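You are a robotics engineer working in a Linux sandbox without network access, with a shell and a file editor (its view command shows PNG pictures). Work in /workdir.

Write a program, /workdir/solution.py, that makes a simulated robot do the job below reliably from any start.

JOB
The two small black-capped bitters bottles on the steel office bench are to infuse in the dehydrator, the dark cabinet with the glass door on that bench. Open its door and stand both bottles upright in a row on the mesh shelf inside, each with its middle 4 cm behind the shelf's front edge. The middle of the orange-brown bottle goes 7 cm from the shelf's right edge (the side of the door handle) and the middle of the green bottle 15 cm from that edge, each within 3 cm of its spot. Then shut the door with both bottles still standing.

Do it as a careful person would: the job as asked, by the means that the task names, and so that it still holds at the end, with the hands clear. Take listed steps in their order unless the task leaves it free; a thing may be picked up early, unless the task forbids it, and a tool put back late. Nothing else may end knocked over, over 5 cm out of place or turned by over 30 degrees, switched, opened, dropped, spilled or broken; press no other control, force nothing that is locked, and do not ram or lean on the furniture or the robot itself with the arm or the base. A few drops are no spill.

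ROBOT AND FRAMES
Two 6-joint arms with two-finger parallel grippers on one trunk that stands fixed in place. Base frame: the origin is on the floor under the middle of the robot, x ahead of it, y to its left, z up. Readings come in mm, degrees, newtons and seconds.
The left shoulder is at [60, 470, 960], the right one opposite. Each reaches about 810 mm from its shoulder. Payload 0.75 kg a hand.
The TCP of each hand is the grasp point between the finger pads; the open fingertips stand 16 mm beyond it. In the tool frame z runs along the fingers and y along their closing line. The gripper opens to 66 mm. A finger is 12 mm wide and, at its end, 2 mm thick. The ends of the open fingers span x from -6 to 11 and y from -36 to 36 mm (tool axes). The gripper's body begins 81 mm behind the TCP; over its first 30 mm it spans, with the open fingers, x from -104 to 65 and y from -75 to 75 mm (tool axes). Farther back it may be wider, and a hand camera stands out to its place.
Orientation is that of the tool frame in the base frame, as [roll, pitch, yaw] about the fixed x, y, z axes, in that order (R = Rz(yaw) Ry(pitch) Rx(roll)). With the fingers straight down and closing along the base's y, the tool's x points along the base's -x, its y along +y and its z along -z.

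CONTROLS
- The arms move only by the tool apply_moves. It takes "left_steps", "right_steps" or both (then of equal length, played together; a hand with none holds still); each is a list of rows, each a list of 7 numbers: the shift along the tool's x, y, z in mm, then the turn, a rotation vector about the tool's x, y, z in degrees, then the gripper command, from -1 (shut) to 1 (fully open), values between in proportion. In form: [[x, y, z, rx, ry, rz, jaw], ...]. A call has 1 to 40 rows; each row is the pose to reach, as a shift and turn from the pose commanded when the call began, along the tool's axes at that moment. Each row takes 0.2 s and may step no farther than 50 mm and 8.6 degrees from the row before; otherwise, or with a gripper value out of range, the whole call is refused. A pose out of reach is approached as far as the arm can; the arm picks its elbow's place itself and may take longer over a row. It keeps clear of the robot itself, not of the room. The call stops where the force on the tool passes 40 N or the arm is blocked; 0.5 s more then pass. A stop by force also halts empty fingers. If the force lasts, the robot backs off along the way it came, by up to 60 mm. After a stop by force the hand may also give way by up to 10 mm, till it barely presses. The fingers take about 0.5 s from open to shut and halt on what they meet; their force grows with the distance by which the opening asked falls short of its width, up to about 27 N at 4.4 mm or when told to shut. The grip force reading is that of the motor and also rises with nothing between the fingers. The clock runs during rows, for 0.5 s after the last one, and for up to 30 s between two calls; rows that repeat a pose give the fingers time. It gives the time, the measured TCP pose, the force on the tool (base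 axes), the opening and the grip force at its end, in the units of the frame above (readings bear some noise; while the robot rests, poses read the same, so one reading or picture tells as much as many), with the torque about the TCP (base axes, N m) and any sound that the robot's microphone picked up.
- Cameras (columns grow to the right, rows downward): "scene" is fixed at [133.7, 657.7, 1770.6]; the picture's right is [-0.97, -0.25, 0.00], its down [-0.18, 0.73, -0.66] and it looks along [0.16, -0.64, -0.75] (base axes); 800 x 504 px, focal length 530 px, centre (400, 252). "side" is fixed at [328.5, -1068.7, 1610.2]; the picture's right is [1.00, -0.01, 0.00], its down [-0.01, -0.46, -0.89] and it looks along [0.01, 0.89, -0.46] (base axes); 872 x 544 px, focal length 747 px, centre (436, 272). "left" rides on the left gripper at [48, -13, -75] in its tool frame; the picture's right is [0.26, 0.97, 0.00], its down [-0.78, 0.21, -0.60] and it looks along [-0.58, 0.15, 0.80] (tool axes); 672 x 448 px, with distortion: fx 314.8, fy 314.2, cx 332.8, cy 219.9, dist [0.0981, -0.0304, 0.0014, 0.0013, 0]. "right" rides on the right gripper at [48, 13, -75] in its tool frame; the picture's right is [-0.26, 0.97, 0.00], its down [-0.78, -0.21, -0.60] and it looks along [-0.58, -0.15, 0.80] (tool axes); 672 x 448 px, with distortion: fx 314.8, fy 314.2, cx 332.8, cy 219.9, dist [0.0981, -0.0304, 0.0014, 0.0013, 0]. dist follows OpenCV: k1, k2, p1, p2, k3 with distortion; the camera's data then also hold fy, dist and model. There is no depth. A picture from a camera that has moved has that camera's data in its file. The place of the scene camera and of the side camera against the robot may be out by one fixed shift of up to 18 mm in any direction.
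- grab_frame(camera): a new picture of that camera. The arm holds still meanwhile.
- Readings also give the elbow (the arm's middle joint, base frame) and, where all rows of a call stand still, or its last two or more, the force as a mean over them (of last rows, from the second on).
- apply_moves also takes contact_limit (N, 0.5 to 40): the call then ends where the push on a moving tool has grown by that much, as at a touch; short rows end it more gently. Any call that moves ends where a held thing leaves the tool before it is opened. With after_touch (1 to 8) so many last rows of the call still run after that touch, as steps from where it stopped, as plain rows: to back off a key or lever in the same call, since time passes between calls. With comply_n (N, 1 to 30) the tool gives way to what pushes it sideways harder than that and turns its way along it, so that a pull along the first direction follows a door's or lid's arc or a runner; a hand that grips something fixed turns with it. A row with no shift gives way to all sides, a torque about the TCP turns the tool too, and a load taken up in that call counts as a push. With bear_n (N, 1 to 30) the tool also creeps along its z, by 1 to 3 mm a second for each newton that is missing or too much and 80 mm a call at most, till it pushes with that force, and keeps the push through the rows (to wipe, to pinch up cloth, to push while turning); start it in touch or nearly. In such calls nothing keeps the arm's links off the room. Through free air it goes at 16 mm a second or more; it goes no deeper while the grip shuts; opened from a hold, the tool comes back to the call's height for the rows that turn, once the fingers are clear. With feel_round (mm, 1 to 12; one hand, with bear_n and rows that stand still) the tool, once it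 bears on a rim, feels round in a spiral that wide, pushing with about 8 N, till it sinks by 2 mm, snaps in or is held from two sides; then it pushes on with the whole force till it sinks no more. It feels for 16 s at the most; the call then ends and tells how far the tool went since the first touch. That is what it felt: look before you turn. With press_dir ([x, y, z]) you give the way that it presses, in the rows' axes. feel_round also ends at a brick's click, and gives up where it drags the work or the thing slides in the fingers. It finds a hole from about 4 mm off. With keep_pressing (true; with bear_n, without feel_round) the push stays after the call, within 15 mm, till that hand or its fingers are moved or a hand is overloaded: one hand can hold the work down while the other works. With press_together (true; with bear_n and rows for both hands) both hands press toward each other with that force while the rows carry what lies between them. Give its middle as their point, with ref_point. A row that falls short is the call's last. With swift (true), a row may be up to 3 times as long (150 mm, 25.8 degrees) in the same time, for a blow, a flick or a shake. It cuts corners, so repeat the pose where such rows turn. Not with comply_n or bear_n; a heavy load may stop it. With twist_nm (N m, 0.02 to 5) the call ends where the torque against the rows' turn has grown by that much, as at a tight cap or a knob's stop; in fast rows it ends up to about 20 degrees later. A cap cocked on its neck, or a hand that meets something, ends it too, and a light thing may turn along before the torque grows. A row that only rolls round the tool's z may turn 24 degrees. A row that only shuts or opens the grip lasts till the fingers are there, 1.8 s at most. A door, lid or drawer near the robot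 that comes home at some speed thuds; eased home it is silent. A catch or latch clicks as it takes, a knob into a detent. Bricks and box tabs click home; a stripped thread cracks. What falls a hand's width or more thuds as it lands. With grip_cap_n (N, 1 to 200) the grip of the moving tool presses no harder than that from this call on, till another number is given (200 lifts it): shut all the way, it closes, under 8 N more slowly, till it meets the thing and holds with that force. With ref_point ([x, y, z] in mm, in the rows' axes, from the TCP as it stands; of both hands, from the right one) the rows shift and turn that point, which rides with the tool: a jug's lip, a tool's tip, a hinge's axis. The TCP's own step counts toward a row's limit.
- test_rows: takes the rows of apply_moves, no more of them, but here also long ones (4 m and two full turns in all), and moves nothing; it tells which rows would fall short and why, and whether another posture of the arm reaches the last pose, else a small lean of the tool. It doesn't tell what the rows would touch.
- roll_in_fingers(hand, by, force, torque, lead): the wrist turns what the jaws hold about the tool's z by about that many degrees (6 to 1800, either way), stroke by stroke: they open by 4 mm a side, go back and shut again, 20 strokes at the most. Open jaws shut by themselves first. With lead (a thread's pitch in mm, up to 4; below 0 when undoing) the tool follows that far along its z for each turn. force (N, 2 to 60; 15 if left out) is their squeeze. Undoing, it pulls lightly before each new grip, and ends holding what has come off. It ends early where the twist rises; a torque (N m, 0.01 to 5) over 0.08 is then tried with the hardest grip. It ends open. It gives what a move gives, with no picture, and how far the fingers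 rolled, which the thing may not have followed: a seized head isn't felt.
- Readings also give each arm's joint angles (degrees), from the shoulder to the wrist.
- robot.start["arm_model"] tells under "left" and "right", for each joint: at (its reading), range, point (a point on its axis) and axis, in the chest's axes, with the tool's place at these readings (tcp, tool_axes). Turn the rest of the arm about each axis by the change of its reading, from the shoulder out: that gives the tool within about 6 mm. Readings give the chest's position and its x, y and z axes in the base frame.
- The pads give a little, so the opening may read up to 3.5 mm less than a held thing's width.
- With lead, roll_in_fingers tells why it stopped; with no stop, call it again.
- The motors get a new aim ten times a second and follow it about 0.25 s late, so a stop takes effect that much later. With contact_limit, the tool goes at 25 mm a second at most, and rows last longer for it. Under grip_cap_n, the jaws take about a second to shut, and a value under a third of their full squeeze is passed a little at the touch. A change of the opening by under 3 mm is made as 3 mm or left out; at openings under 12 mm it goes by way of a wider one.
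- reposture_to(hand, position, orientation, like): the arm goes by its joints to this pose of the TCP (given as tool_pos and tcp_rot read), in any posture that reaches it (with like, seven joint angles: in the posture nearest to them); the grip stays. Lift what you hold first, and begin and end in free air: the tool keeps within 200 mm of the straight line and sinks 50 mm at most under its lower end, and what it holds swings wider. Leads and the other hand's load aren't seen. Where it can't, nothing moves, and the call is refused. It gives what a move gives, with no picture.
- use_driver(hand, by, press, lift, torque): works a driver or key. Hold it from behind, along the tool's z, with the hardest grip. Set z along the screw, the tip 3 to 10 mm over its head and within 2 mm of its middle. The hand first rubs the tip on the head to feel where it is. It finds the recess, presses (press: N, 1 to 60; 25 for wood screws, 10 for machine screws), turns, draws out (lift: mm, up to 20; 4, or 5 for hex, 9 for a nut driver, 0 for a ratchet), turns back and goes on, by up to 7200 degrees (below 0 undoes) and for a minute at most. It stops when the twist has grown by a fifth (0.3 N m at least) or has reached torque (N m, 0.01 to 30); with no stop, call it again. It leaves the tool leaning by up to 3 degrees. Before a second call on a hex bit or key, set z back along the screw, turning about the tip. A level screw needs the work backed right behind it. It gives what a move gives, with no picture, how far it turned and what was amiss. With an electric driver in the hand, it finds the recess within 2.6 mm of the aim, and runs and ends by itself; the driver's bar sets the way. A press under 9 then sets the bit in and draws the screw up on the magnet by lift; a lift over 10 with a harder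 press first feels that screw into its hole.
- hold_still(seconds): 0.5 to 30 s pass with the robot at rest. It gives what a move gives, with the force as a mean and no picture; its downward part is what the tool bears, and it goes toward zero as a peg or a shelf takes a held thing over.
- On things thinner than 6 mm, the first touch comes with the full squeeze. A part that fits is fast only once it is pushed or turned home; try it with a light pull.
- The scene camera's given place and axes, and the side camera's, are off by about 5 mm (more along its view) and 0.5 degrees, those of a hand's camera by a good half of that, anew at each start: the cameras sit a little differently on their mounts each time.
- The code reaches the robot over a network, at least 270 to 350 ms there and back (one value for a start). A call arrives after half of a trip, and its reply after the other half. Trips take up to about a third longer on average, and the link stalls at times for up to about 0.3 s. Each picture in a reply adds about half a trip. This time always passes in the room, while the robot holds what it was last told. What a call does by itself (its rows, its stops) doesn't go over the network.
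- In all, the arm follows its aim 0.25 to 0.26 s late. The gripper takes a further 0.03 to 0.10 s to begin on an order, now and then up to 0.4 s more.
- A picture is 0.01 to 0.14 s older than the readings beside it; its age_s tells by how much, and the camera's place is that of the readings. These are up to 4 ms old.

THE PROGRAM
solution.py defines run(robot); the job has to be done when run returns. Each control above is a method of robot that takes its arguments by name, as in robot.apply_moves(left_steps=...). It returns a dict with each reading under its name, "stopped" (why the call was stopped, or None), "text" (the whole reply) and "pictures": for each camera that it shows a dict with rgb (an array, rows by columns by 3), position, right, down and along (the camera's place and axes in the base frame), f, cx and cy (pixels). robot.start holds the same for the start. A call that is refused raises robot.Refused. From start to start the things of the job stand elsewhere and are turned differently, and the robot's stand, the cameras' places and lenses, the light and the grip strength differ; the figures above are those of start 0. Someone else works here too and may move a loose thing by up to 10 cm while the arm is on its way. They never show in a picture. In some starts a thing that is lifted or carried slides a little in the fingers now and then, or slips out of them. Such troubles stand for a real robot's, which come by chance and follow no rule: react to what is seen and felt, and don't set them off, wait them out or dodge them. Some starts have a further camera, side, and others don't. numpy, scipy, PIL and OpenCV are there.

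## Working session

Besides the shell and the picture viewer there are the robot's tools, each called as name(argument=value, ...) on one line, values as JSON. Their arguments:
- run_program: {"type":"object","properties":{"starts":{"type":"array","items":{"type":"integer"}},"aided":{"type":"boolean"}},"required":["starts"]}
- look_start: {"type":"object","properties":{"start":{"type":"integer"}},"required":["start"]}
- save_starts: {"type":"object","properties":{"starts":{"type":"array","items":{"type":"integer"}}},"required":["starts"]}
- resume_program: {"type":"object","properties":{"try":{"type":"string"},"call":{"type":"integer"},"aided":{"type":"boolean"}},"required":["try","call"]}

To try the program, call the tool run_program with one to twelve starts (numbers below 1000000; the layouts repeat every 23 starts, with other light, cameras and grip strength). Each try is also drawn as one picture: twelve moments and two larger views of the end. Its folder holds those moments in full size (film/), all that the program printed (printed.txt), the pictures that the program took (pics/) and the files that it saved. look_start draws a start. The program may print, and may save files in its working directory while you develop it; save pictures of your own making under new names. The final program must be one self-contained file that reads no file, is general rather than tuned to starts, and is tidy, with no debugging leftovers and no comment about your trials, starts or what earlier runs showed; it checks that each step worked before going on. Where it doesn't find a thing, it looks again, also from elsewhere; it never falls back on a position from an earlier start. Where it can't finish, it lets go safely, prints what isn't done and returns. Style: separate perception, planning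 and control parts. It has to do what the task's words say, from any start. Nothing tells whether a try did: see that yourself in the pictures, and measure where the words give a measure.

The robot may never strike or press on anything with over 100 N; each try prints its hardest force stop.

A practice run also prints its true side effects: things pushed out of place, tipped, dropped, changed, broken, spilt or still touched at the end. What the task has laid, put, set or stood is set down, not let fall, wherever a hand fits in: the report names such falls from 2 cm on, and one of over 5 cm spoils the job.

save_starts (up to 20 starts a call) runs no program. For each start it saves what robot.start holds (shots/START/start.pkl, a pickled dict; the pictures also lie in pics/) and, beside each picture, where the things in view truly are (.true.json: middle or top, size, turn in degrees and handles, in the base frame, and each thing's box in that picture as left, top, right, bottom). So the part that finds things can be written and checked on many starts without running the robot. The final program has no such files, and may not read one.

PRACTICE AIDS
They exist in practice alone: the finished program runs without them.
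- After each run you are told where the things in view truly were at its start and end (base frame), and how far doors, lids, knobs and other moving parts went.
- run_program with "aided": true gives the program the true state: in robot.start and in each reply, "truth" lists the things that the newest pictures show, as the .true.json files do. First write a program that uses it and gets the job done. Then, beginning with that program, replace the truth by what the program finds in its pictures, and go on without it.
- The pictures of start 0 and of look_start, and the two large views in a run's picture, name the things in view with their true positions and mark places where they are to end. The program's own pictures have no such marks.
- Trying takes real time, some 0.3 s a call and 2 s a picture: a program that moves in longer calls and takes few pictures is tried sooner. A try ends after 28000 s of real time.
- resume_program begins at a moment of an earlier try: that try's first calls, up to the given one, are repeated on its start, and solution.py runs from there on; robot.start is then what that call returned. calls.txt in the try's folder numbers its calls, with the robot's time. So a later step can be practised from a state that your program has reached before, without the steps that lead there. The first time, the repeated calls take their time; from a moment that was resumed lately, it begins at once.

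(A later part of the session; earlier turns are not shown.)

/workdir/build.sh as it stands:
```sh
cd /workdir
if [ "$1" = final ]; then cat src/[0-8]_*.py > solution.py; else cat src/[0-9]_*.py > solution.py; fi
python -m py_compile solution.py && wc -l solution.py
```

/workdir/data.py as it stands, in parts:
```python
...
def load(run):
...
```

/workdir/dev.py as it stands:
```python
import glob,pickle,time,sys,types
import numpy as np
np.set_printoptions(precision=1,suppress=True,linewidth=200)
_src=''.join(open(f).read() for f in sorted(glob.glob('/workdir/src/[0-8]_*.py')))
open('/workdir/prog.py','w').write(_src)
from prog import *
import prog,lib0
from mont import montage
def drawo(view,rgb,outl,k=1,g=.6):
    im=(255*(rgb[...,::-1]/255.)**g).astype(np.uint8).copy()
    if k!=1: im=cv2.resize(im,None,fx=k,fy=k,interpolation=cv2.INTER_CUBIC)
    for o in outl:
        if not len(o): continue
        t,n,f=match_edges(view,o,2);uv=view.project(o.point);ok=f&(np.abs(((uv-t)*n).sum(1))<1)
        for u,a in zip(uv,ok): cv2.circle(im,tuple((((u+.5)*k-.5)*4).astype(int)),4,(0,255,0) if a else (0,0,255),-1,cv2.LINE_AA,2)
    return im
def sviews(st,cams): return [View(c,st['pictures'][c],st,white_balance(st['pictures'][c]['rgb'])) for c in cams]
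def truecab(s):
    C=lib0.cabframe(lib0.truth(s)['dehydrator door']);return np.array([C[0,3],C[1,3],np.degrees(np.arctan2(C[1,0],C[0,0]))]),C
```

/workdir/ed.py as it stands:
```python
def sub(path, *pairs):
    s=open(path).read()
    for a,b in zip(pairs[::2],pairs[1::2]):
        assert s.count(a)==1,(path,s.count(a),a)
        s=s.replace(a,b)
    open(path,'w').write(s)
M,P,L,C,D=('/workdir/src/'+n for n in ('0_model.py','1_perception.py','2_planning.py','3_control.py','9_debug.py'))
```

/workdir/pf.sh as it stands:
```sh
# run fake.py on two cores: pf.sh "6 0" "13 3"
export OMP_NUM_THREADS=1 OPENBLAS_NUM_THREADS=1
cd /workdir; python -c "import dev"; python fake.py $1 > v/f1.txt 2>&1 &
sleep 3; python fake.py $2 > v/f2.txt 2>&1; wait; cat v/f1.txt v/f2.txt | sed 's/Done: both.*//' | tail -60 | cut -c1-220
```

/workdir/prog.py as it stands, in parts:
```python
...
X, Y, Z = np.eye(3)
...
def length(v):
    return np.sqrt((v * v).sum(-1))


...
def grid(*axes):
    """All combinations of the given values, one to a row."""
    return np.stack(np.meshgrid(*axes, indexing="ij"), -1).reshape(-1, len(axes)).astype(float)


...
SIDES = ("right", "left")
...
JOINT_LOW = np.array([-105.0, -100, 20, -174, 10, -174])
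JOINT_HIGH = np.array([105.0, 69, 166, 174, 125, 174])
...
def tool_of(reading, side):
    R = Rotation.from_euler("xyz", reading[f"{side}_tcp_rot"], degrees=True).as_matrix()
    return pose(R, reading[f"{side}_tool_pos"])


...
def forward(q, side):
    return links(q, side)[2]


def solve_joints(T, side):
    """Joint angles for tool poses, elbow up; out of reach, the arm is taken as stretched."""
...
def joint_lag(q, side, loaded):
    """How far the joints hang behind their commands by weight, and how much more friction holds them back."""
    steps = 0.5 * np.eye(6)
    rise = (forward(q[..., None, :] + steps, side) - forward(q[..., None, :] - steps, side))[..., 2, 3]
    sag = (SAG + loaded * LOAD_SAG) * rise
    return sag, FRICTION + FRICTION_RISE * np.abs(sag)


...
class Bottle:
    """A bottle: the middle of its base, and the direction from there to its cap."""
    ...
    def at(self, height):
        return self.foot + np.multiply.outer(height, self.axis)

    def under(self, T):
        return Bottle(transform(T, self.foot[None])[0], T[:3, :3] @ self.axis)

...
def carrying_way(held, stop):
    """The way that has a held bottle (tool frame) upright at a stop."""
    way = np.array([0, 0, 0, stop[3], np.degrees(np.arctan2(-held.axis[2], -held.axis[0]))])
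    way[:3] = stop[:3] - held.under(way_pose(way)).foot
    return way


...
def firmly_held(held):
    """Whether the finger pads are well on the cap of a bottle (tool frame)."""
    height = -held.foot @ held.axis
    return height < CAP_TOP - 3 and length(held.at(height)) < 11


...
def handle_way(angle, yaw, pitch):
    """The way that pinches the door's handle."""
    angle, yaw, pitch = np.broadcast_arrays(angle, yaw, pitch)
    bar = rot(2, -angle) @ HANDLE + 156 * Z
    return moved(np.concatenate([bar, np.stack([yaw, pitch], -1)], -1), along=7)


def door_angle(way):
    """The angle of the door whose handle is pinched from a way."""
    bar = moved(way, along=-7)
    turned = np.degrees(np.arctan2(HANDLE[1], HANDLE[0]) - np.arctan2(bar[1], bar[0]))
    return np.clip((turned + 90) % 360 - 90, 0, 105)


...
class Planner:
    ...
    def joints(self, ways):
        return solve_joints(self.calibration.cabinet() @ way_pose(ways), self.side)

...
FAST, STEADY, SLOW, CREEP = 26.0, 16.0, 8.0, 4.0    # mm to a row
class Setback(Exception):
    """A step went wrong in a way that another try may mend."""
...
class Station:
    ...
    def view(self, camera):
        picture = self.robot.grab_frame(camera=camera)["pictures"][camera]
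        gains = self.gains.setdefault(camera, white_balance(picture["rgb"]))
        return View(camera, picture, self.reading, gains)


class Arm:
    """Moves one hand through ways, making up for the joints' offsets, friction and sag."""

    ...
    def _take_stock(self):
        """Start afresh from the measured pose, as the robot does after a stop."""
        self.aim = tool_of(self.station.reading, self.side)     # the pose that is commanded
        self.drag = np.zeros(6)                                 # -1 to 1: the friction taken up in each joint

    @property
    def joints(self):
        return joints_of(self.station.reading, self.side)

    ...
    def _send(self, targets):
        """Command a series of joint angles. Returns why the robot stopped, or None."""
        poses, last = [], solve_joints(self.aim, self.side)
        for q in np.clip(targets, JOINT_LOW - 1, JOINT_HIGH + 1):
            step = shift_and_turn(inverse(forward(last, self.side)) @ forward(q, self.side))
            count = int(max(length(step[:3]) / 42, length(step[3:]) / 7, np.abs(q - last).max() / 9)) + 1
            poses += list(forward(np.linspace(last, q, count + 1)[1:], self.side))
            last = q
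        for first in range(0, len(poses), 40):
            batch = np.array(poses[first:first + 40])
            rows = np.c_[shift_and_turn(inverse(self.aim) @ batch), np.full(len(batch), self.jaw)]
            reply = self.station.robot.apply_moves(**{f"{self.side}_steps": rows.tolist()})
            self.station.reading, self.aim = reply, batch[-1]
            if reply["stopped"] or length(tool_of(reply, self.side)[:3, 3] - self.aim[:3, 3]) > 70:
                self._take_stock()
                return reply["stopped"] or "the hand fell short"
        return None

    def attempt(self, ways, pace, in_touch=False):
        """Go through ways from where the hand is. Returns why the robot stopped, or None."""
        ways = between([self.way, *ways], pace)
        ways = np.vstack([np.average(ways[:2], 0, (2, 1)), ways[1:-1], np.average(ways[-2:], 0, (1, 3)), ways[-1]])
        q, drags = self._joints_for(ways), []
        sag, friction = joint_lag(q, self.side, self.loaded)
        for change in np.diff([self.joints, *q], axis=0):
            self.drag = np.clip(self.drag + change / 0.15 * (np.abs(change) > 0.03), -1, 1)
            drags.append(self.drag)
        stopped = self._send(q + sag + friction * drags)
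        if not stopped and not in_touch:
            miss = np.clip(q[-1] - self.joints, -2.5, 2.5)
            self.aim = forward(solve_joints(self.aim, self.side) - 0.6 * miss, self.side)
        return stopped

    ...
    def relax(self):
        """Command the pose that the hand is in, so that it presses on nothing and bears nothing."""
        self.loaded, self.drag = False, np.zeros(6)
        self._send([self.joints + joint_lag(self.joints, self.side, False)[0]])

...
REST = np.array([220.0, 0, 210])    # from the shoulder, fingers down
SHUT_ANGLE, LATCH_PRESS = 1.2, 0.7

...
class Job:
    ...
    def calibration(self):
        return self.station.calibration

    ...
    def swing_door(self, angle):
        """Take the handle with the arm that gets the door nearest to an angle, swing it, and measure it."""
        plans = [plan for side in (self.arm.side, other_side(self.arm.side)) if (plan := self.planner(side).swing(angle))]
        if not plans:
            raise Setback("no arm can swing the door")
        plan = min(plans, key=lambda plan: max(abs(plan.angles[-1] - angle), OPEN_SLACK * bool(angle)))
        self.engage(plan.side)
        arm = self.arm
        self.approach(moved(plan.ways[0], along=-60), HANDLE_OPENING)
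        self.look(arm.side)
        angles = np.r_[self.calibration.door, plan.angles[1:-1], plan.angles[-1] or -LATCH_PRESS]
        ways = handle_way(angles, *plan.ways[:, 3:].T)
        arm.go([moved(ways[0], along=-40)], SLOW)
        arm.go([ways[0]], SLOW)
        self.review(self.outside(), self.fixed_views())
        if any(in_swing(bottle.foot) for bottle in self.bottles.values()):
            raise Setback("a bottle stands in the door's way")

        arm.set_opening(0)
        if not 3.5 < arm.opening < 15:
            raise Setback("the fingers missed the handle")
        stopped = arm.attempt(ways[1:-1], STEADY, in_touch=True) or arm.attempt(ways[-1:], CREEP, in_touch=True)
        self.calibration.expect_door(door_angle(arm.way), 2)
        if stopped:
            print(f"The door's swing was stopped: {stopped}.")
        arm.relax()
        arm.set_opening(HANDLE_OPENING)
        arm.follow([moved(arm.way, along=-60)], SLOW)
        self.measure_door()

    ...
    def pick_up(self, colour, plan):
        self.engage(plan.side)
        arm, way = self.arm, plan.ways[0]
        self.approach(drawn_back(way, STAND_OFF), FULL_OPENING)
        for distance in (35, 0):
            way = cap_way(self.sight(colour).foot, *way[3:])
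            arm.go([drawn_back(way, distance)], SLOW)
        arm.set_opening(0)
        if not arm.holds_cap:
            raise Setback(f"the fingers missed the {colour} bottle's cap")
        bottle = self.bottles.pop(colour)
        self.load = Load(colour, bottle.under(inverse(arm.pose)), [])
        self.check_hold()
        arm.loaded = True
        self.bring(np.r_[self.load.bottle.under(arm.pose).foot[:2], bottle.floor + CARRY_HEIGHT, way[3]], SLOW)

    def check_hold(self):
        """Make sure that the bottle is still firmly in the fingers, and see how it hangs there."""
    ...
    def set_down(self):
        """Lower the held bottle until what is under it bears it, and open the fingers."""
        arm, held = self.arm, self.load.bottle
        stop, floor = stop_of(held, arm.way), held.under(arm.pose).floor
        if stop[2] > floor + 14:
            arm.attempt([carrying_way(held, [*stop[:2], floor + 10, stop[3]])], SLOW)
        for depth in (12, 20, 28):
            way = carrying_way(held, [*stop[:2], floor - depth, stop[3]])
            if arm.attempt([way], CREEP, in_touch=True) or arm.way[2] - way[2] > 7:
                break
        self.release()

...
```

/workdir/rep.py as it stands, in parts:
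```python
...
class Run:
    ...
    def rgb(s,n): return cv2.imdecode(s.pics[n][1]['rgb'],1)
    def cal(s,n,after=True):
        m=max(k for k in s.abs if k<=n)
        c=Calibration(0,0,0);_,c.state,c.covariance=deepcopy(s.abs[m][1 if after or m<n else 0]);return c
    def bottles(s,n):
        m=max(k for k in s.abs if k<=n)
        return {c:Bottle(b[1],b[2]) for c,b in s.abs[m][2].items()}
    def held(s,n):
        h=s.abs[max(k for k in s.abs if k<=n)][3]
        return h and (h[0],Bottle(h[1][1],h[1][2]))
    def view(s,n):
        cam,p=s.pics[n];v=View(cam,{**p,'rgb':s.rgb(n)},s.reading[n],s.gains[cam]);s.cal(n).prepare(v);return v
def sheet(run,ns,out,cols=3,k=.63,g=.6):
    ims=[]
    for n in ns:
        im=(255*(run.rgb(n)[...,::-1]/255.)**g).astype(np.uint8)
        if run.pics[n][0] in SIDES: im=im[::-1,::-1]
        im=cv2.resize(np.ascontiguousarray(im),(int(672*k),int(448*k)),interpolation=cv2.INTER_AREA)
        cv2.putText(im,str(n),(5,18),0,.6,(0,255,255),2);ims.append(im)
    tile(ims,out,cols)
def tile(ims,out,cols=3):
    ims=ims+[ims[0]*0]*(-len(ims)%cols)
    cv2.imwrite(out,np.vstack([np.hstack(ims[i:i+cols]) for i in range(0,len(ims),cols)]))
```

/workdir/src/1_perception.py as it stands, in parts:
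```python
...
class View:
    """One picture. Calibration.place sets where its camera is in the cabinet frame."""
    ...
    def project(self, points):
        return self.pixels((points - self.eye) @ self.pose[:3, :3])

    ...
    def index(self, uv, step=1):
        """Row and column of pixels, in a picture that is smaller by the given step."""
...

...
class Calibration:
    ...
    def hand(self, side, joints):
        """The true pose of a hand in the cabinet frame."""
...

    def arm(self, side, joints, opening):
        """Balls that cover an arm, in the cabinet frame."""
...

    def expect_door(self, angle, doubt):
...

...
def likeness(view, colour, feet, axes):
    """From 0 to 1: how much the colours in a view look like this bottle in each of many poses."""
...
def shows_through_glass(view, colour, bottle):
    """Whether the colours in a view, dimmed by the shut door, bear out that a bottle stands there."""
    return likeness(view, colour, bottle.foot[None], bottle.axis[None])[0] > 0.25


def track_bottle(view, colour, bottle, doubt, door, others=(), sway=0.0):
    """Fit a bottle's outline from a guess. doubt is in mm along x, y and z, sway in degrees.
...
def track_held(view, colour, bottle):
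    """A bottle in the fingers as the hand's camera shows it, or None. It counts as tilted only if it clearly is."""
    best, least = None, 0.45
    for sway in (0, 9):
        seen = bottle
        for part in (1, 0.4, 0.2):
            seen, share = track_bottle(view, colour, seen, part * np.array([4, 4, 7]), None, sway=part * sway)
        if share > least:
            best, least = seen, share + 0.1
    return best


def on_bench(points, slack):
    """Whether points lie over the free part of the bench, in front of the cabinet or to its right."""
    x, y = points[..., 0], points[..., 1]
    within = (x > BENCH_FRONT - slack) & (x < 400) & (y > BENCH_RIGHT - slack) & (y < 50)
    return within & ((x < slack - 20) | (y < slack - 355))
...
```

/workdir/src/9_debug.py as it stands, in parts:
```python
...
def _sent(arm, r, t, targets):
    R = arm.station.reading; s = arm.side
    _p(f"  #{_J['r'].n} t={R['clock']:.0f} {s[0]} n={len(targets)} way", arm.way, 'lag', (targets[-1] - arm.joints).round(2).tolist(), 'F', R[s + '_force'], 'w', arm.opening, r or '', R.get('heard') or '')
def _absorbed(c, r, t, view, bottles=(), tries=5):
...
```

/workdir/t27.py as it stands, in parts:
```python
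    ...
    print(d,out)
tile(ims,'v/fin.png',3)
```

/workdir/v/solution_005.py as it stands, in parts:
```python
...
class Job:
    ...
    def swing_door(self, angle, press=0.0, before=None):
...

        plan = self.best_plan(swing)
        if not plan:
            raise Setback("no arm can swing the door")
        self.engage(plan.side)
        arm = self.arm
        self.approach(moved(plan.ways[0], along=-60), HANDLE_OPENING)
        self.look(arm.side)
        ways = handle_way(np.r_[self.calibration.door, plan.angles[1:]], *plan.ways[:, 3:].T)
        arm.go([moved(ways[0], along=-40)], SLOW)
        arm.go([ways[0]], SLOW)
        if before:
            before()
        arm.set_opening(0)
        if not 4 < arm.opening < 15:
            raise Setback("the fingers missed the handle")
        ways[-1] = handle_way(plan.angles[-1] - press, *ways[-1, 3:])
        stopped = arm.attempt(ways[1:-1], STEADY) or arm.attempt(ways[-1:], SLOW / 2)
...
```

```bash
cd /workdir && sed -n '140,170p;201,226p' runs/010_start115/trace.txt | grep -v "see right" | cut -c1-230; python - <<'E'
from rep import *
r=Run('010_start115');ns=[n for n in r.pics if 66<=n<=96 and r.pics[n][0]=='right'];print(ns)
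sheet(r,ns[:12],'v/a.png',4,.48)
E
```

```text
  #65 t=140 r n=8 way [ -71.2 -380.   133.8    5.3  -15.1] lag [-0.37, -0.13, -0.71, -0.21, 0.35, 0.3] F [-11.0, -7.2, 3.9] w 66.0  
      miss [-0.7  2.2  3.2  0.3 -0.1]
    standing green (array([ -37.7, -378.8,    0.9]), 'by', array([1.1, 0.5, 0.3])) [0.78, 0.77]
  #67 t=143 r n=7 way [ -35.8 -377.3  131.6    5.3  -15.4] lag [-0.17, -0.77, -0.67, 0.05, -0.25, -0.13] F [-11.9, -8.1, 3.7] w 66.0  
      miss [ 0.2  1.4  1.2  0.3 -0.4]
  #68 jaw 0 -> 28.2 way [ -34.7 -376.7  131.4    5.3  -15.3]  
    held green (array([ -35.5, -377.4,    1.5]), array([0., 0.]), 'by', array([2.4, 1.5, 1.1]), 'tool', array([-0.3, -0.6, -0.8])) [0.82, 0.81]
BRING [ -35.5 -377.4   18.     5. ] 8.0
  #70 t=148 r n=5 way [ -34.5 -379.6  156.2    4.5  -16.5] lag [0.01, -2.88, -0.75, -0.3, -0.12, -0.05] F [-0.7, 0.0, -10.3] w 28.1  
      miss [ 0.2 -2.2  8.2 -0.5 -1.1]
    held green None [0.2, 0.28]
  #72 t=151 r n=4 way [ -34.1 -378.5  157.     4.7  -16.6] lag [0.21, -0.36, 0.22, -0.19, -0.02, 0.49] F [-0.8, -1.4, 12.1] w 28.1  
      miss [ 0.6 -1.2  9.1 -0.3 -1.3]
  #73 t=152 r n=4 way [ -34.3 -379.6  156.3    4.6  -16.7] lag [0.36, -0.46, 0.17, -0.03, -0.32, 0.19] F [5.1, -2.0, 15.0] w 28.1  
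      miss [ 0.4 -2.3  8.3 -0.4 -1.3]
  #74 t=154 r n=4 way [ -34.5 -379.4  156.7    4.6  -16.8] lag [0.36, -0.46, 0.17, 0.1, -0.42, 0.19] F [3.3, -1.3, 14.6] w 28.1  
      miss [ 0.2 -2.1  8.7 -0.4 -1.5]
CARRY [ -62.  -164.    18.     7.5]
BRING [ -62.  -347.3   22.6   -3.4] 16.0
  #75 t=156 r n=6 way [ -60.7 -347.1  156.1   -3.1  -15.5] lag [0.27, -0.5, -0.9, 0.07, 0.92, -0.35] F [-5.9, -13.0, 19.0] w 28.1  
      miss [ 0.5  0.2  3.5  0.3 -0.2]
    held green None [0.25, 0.19]
BRING [ -62.  -255.5   20.3    2.1] 16.0
  #77 t=160 r n=8 way [ -62.1 -255.5  156.     2.1  -15.7] lag [0.05, -0.45, -0.92, -0.36, 0.29, 0.04] F [-8.3, -14.8, 16.2] w 28.1  
      miss [-0.9  0.1  5.7  0.  -0.4]
    held green None [0.23, 0.34]
      miss [-1.5 -0.3  9.2 -0.  -0.8]
    held green None [0.18, 0.28]
SET_DOWN
  #93 t=190 r n=5 way [ -36.8 -377.6  157.6    5.2  -17.7] lag [-0.08, 0.68, 0.01, 0.32, 0.02, 0.41] F [-5.9, -4.6, 16.9] w 28.1  
      miss [-2.4 -0.1 17.6  0.3 -2.4]
  #94 t=193 r n=13 way [ -37.6 -380.4  156.7    4.8  -20.6] lag [0.02, 2.43, 0.58, 0.56, -1.07, 0.17] F [0.2, 1.8, -3.1] w 28.1 stopped in row 13 (right hand): the force on the tool passed its limit at 40 N (the readings are from 
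      miss [-3.2 -2.9 38.8 -0.1 -5.3]
RELEASE
  #95 t=194 r n=1 way [ -37.6 -380.4  156.7    4.8  -20.6] lag [0.0, -1.61, -0.41, -0.07, 0.12, 0.1] F [3.3, 4.5, -13.3] w 28.1  
  #96 jaw 54 -> 54.1 way [ -38.1 -380.8  160.1    4.8  -20.9]  
  #97 t=198 r n=8 way [ -85.8 -386.4  171.1    4.8  -22.1] lag [0.33, -0.95, 0.16, 0.44, 0.38, 0.12] F [12.4, 8.0, -8.0] w 54.1  
      miss [-1.1 -1.6 11.   0.  -1.2]
LOCATE ('orange', 'green')
  #98 see scene 186/332 door 69.3
    spot scene orange False False
    spot scene green False (array([ -27.9, -378.5,   -0.2]), array([0., 0., 1.]))
  #99 see side 286/411 door 69.4
    spot side orange False (array([  73.8, -253.8,   64.2]), array([0., 0., 1.]))
SHELVE green
PICK_UP green
  #100 jaw 66 -> 66.0 way [ -87.  -386.4  171.8    4.9  -22.2]  
  #101 t=204 r n=4 way [ -98.2 -384.7  136.6    4.6  -15.7] lag [-0.02, 0.19, 0.42, -0.29, -0.02, 0.59] F [2.1, 0.9, 5.4] w 66.0  
      miss [-0.1 -0.1  6.8 -0.4 -0.7]
  #102 t=206 r n=3 way [ -98.7 -382.6  131.     5.4  -15.1] lag [-0.16, -0.41, 0.12, -0.03, 0.08, 0.29] F [0.8, 1.0, 8.1] w 66.0  
      miss [-0.7  2.1  1.2  0.4 -0.1]
[66, 69, 71, 76, 78, 80, 86, 88, 90, 92]
```

View /workdir/v/a.png

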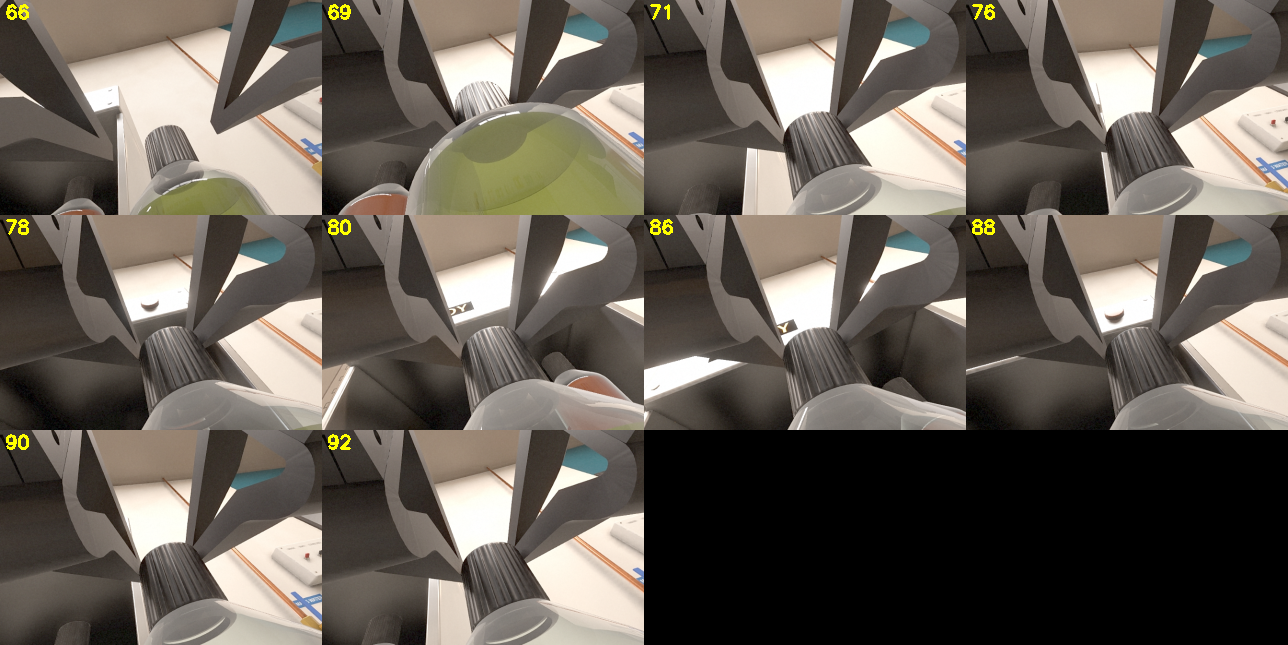

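```bash
cd /workdir && python - <<'E'
from ed import *
sub(P,'''    """A bottle in the fingers as the hand's camera shows it, or None. It counts as tilted only if it clearly is."""
    best, least = None, 0.45
    for sway in (0, 9):
        seen = bottle
        for part in (1, 0.4, 0.2):
            seen, share = track_bottle(view, colour, seen, part * np.array([4, 4, 7]), None, sway=part * sway)
        if share > least:
            best, least = seen, share + 0.1
    return best
''','''    """A bottle in the fingers as the hand's camera shows it, or None.

    It counts as tilted, or as having slid far, only if that explains the picture clearly better.
    """
    best, least = None, 0.45
    for slide, sway in grid([0, 12, 24], [0, 9]):
        seen = Bottle(bottle.at(-slide), bottle.axis)
        for part in (1, 0.4, 0.2):
            seen, share = track_bottle(view, colour, seen, part * np.array([4, 4, 7]), None, sway=part * sway)
        if share > least:
            best, least = seen, share + 0.1
        if sway and least > 0.75:
            break
    return best
''')
E
cat > t28.py <<'E'
from rep import *
for d in sys.argv[1:]:
    r=Run(d);out=[]
    for n in r.pics:
        if n in r.abs and r.held(n) and r.pics[n][0] in SIDES:
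            c,h=r.held(n);v=r.view(n);side=v.camera;H=r.cal(n).hand(side,v.joints[side]);b=h.under(H);sh=[]
            f=prog.track_bottle
            def g(*a,**k): x=f(*a,**k);sh.append(x[1]);return x
            prog.track_bottle=g;s=prog.track_held(v,c,b);prog.track_bottle=f
            out.append(f'{n}:'+('None' if not s else '%.0f/%.0f'%((s.at(130)-b.at(130))[2],np.degrees(np.arccos(s.axis[2]))))+'(%.2f,%d)'%(max(sh[2::3]),len(sh)//3))
    print(d,' '.join(out))
E
python t28.py 010_start115 010_start116 010_start122 009_start103; grep -n "SETBACK" -B7 -A3 runs/010_start11[47]/trace.txt | grep -v "miss \[" | cut -c14-230
```

```text
010_start115 34:1/0(0.78,2) 36:1/0(0.75,2) 38:-1/1(0.75,2) 40:-1/0(0.81,2) 42:1/0(0.78,2) 44:-1/0(0.83,2) 46:1/0(0.71,2) 48:0/0(0.73,2) 50:0/0(0.86,2) 69:1/0(0.82,2) 71:-25/1(0.71,6) 76:-25/1(0.68,6) 78:None(0.34,6) 80:None(0.36,6) 86:-27/5(0.69,6) 88:-34/3(0.55,6) 90:-26/2(0.79,6) 92:-26/1(0.75,4) 108:1/0(0.77,2) 110:1/0(0.78,2) 112:0/0(0.80,2) 114:-0/0(0.76,2) 116:-1/0(0.79,2) 118:1/0(0.77,2) 120:-1/0(0.82,2) 122:-1/0(0.78,2) 124:0/0(0.79,2) 126:-0/0(0.83,2)
010_start116 16:1/0(0.82,2) 18:0/0(0.83,2) 20:-0/0(0.79,2) 34:0/nan(0.71,2) 36:0/0(0.74,2) 38:-1/1(0.73,2) 70:1/nan(0.70,2) 72:-17/0(0.70,2) 85:1/0(0.74,2) 87:-0/0(0.75,2) 89:-0/0(0.84,2) 91:1/0(0.71,2) 93:-0/0(0.79,2) 95:0/0(0.77,2) 97:-1/0(0.85,2) 99:-0/0(0.86,2) 115:1/0(0.80,2) 117:1/0(0.77,2) 119:-2/0(0.79,2) 121:-3/0(0.80,2) 123:1/0(0.85,2) 125:0/0(0.80,2) 127:-0/0(0.84,2) 129:-0/0(0.83,2) 131:-0/0(0.85,2) 133:-0/0(0.86,2)
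010_start122 36:0/nan(0.74,6) 38:0/0(0.70,2) 40:-0/0(0.72,2) 42:-0/0(0.76,2) 44:1/0(0.73,2) 46:-4/1(0.80,2) 48:-0/0(0.71,2) 50:-0/0(0.80,2) 52:1/0(0.82,2) 67:1/0(0.80,2) 69:0/0(0.80,2) 71:-19/0(0.68,6) 73:-0/0(0.72,2) 75:-0/0(0.74,2) 89:2/0(0.78,2) 91:-0/1(0.81,2) 93:-0/0(0.81,2) 95:-0/0(0.76,2) 97:-1/0(0.84,2) 99:2/0(0.76,2) 101:-0/0(0.83,2) 103:0/0(0.81,2) 105:-1/0(0.79,2) 107:1/0(0.86,2)
009_start103 17:0/0(0.77,2) 19:0/1(0.79,2) 21:0/1(0.74,2) 52:1/0(0.71,2) 54:-21/0(0.67,2) 67:1/0(0.72,2) 69:0/0(0.74,2) 71:-0/0(0.73,2) 73:-6/0(0.79,2) 75:-0/0(0.78,2) 77:-1/0(0.79,2) 79:0/0(0.78,2) 81:1/0(0.76,2) 83:-1/0(0.82,2) 100:1/0(0.76,2) 102:1/1(0.75,2) 104:0/0(0.74,2) 106:-0/0(0.73,2) 108:-1/0(0.83,2) 110:-0/0(0.76,2) 112:0/0(0.84,2) 114:-1/0(0.79,2) 116:1/0(0.82,2) 118:0/0(0.85,2)
t114/trace.txt-136-  #63 see right 0/36 door 68.5 [0. 0. 0.] [ 0.1 -0.1  0.4  0.3  2.1  0.7]
t114/trace.txt-137-    standing green (array([ -57.1, -402. ,   -2.1]), 'by', array([25.6,  5.3, -2.3])) [0.55, 0.8]
t114/trace.txt-138-  #64 see scene 211/342 door 68.5
t114/trace.txt-139-  #65 see side 238/330 door 68.5
t114/trace.txt-140-    spot right green False False
t114/trace.txt-141-    spot scene green False (array([ -56.6, -398.7,    0.3]), array([0., 0., 1.]))
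t114/trace.txt:142:!! SETBACK the green bottle is not where it was
t114/trace.txt-143-LET_GO
t114/trace.txt-144-  #66 t=145 r n=9 way [-201.  -408.3  129.7   -0.2  -14.6] lag [0.05, -1.58, 0.25, -0.27, 0.42, -0.23] F [4.9, 10.2, -11.7] w 65.9  

t117/trace.txt-24-  #11 t=35 r n=9 way [-215.4 -310.7  150.4  -19.9   15.1] lag [0.12, -0.22, -1.12, -0.15, 0.35, 0.26] F [1.0, -14.0, -1.6] w 66.0  
t117/trace.txt-26-  #12 see right 29/34 door 0.0 [-1.5 -0.7 -1.7] [-0.4  0.2 -0.1  4.9 -1.1 -2.5]
t117/trace.txt-27-    standing orange None [0.24, 0.26]
t117/trace.txt-28-  #13 see scene 173/242 door 0.0
t117/trace.txt-29-  #14 see side 28/78 door 0.1
t117/trace.txt-30-    spot right orange False (array([-148.6, -373.7,   -1.6]), array([0., 0., 1.]))
t117/trace.txt:31:!! SETBACK the orange bottle is not where it was
t117/trace.txt-32-LET_GO
t117/trace.txt-33-  #15 t=41 r n=9 way [-261.7 -294.   160.4  -20.1   15.5] lag [0.13, -0.61, -0.87, 0.19, 0.4, -0.24] F [2.9, -14.2, -2.8] w 66.0  /workdir/t28.py:10: RuntimeWarning: invalid value encountered in arccos
  out.append(f'{n}:'+('None' if not s else '%.0f/%.0f'%((s.at(130)-b.at(130))[2],np.degrees(np.arccos(s.axis[2]))))+'(%.2f,%d)'%(max(sh[2::3]),len(sh)//3))
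```

```bash
cd /workdir && python - <<'E'
from ed import *
sub(C,'''        self.drag = np.zeros(6)                                 # -1 to 1: the friction taken up in each joint
''','''        self.drag = np.zeros(6)                                 # -1 to 1: the friction taken up in each joint
        self.trim = np.zeros(6)                                 # what the joints lag by beyond sag and friction
''',
'''        for q in np.clip(targets, JOINT_LOW - 1, JOINT_HIGH + 1):''','''        for q in np.clip(targets + self.trim, JOINT_LOW - 1, JOINT_HIGH + 1):''',
'''            if reply["stopped"] or length(tool_of(reply, self.side)[:3, 3] - self.aim[:3, 3]) > 70:
                self._take_stock()
                return reply["stopped"] or "the hand fell short"
''','''            if reply["stopped"]:
                self._take_stock()
                return reply["stopped"]
            if length(tool_of(reply, self.side)[:3, 3] - self.aim[:3, 3]) > 80:
                return "the hand fell short"
''',
'''            miss = np.clip(q[-1] - self.joints, -2.5, 2.5)
            self.aim = forward(solve_joints(self.aim, self.side) - 0.6 * miss, self.side)
''','''            self.trim = np.clip(self.trim + 0.6 * (q[-1] - self.joints), -2.5, 2.5)
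''',
'''        self._send([self.joints + joint_lag(self.joints, self.side, False)[0]])''','''        self._send(self.joints[None] + joint_lag(self.joints, self.side, False)[0])''',
'''        self.check_hold()
        if not firmly_held(self.load.bottle):
''','''        if not (self.check_hold() or self.check_hold()):
            raise Setback(f"the {self.load.colour} bottle cannot be made out in the fingers")
        if not firmly_held(self.load.bottle):
''',
'''        if stop[2] > floor + 14:
            arm.attempt([carrying_way(held, [*stop[:2], floor + 10, stop[3]])], SLOW)
        for depth in (12, 20, 28):
            way = carrying_way(held, [*stop[:2], floor - depth, stop[3]])
            if arm.attempt([way], CREEP, in_touch=True) or arm.way[2] - way[2] > 7:
                break
''','''        for height in (10, -12, -20, -28)[bool(stop[2] < floor + 14):]:
            way = carrying_way(held, [*stop[:2], floor + height, stop[3]])
            stopped = arm.attempt([way], SLOW if height > 0 else CREEP, in_touch=height < 0)
            if stopped or arm.way[2] - way[2] > (15 if height > 0 else 7):
                break
''')
sub(D,"'F', R[s + '_force']","'trim', arm.trim, 'F', R[s + '_force']")
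E
for f in runs/009*/trace.txt runs/010*/trace.txt; do grep -A1 "click" $f | tail -2 | tr '\n' ' ' | sed 's/.*n=[0-9]* way//; s/lag \[[^]]*\]//' | cut -c1-150; echo; done | head -24; python - <<'E'
from rep import *
ims=[]
for d,k in (('010_start124',-1),('010_start124',-2),('010_start118',-1)):
    r=Run(d);n=sorted(k for k,v in r.pics.items() if v[0] in SIDES)[k];v=r.view(n);b=r.bottles(n)['green']
    uv=v.project(b.at(np.array([70.,80,90])));print(d,v.rgb[v.index(uv)],v.tint['green'][v.index(uv)],v.black[v.index(v.project(b.at(np.array([130.]))))])
    ims.append(cv2.resize(np.ascontiguousarray((255*(r.rgb(n)[...,::-1]/255.)**.55).astype(np.uint8)[::-1,::-1]),(448,299),interpolation=cv2.INTER_AREA))
tile(ims,'v/fin.png',3)
E
```

```text
 [ -27.5 -306.2  150.1   -5.4   15.6]  F [-27.9, -9.2, 0.2] w 6.2  click       miss [-3.9  0.7 -4.1 -0.4  0.6] 

 [ -24.8 -307.9  151.    -5.5   15.5]  F [-13.5, -6.5, -1.7] w 5.1  click       miss [-1.3 -0.9 -3.2 -0.5  0.5] 

 [ -25.4 -304.6  154.2   -5.    14.9]  F [-13.7, -10.9, -3.4] w 6.2  click       miss [-1.9  2.3  0.1  0.  -0.1] 

 [ -25.8 -306.4  155.9   -0.3   15.2]  F [-12.9, 21.8, -3.8] w 6.3  click       miss [-2.3  0.   1.8 -0.3  0.2] 

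 [ -28.7 -303.8  153.4   -5.1   15.5]  F [-27.0, -20.3, -1.6] w 6.2  click       miss [-5.1  3.2 -0.7 -0.1  0.5] 

 [ -22.8 -307.   153.    -5.3   15. ]  F [-9.6, -11.3, -1.6] w 4.4  click       miss [ 0.7 -0.  -1.2 -0.3  0. ] 

 [ -21.  -308.8  155.3   -5.4   14.6]  F [-5.7, -11.9, -1.4] w 4.8  click       miss [ 2.5 -1.8  1.1 -0.4 -0.4] 

 [ -22.3 -306.1  152.7   -4.9   15.1]  F [-10.0, -14.6, -2.1] w 4.5  click       miss [ 1.2  0.9 -1.4  0.1  0.1] 

 [ -22.9 -310.   149.5  -10.7   15.7]  F [-17.3, -13.4, -0.4] w 4.0  click       miss [ 0.7 -2.4 -4.7 -0.7  0.7] 

 [ -24.9 -307.6  154.7   -5.4   15. ]  F [-17.6, -16.0, -1.5] w 5.1  click       miss [-1.4 -0.7  0.5 -0.4  0. ] 

 [ -22.8 -306.8  156.2   -5.1   14.6]  F [-6.1, -9.8, -2.5] w 6.1  click       miss [ 0.8  0.2  2.  -0.1 -0.4] 

 [ -22.8 -304.6  156.5   -4.5   14.6]  F [-9.4, -7.2, -2.8] w 4.6  click       miss [ 0.7  2.4  2.3  0.5 -0.4] 

010_start124 [[18.2 17.5  4.9]
 [18.2 17.5  4.9]
 [23.9 22.7  7.4]] [0.3 0.3 0.6] [1.]
010_start124 [[21.5 21.6  6.1]
 [19.8 19.6  4.9]
 [28.1 25.7 11. ]] [0.6 0.4 0.3] [1.]
010_start118 [[22.4 21.   6. ]
 [22.4 23.   8.4]
 [39.6 42.  30. ]] [0.5 0.7 0.2] [1.]
```

View /workdir/v/fin.png

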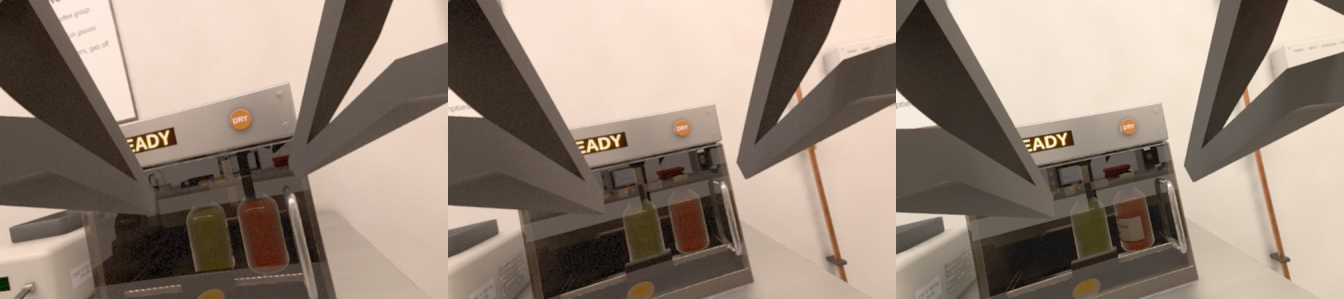

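```bash
cd /workdir && python - <<'E'
from rep import *
T=[];F=[]
for d in sorted(glob.glob('runs/010_*')):
    r=Run(d[5:]);n=max(k for k,v in r.pics.items() if v[0] in SIDES);v=r.view(n)
    for c,b in r.bottles(n).items():
        L=lambda s:likeness(v,c,(b.foot+s)[None],Z[None])[0]
        T.append(L(0));F.append([L(np.array(s)) for s in ([0,40,0],[0,-40,0],[0,90,0],[0,-90 if c=='green' else 170,0])])
np.set_printoptions(precision=2);print(np.sort(T)[:6],np.max(F,0))
E
python - <<'E'
from ed import *
sub(P,"bottle.axis[None])[0] > 0.25","bottle.axis[None])[0] > 0.1")
sub(C,'''SHUT_ANGLE, LATCH_PRESS = 1.2, 0.7''','''SHUT_ANGLE, LATCH_PRESS = 1.2, 1.0''',
'''        angles = np.r_[self.calibration.door, plan.angles[1:-1], plan.angles[-1] or -LATCH_PRESS]
        ways = handle_way(angles, *plan.ways[:, 3:].T)
''','''        ways = handle_way(np.r_[self.calibration.door, plan.angles[1:]], *plan.ways[:, 3:].T)
''',
'''        self.calibration.expect_door(door_angle(arm.way), 2)
        if stopped:''','''        if not (plan.angles[-1] or stopped or self.station.heard("click")):
            stopped = arm.attempt([handle_way(-LATCH_PRESS, *ways[-1, 3:])], CREEP, in_touch=True)
        self.calibration.expect_door(door_angle(arm.way), 2)
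        if stopped:''',
'''        return View(camera, picture, self.reading, gains)
''','''        return View(camera, picture, self.reading, gains)

    def heard(self, sound):
        return sound in (self.reading.get("heard") or "")
''')
E
sh pf.sh "0" "6"; sh build.sh
```

```text
[0.23 0.41 0.45 0.47 0.48 0.49] [0.09 0.09 0.06 0.06]
== 0 
    swing:70:r>70 pick_:ora:r pick_:gre:r swing:0:r>0 | cpu 15 clock 154 calls 65 door 0.0 [[74.0, -253.0, 64.0], [74.0, -164.0, 64.0]]
== 6 
    move_:ora:r pick_:ora:r move_:gre:r pick_:gre:r swing:65:r>50 swing:65:l>65 pick_:ora:r pick_:gre:r swing:0:l>20 swing:0:r>0 | cpu 20 clock 286 calls 118 door 0.0 [[74.0, -253.0, 64.0], [74.0, -164.0, 64.0]]
2071 solution.py
```

```bash
cd /workdir && python - <<'E'
from ed import *
sub(P,"bottle.axis[None])[0] > 0.1","bottle.axis[None])[0] > 0.13")
E
sh build.sh
```

```text
2071 solution.py
```

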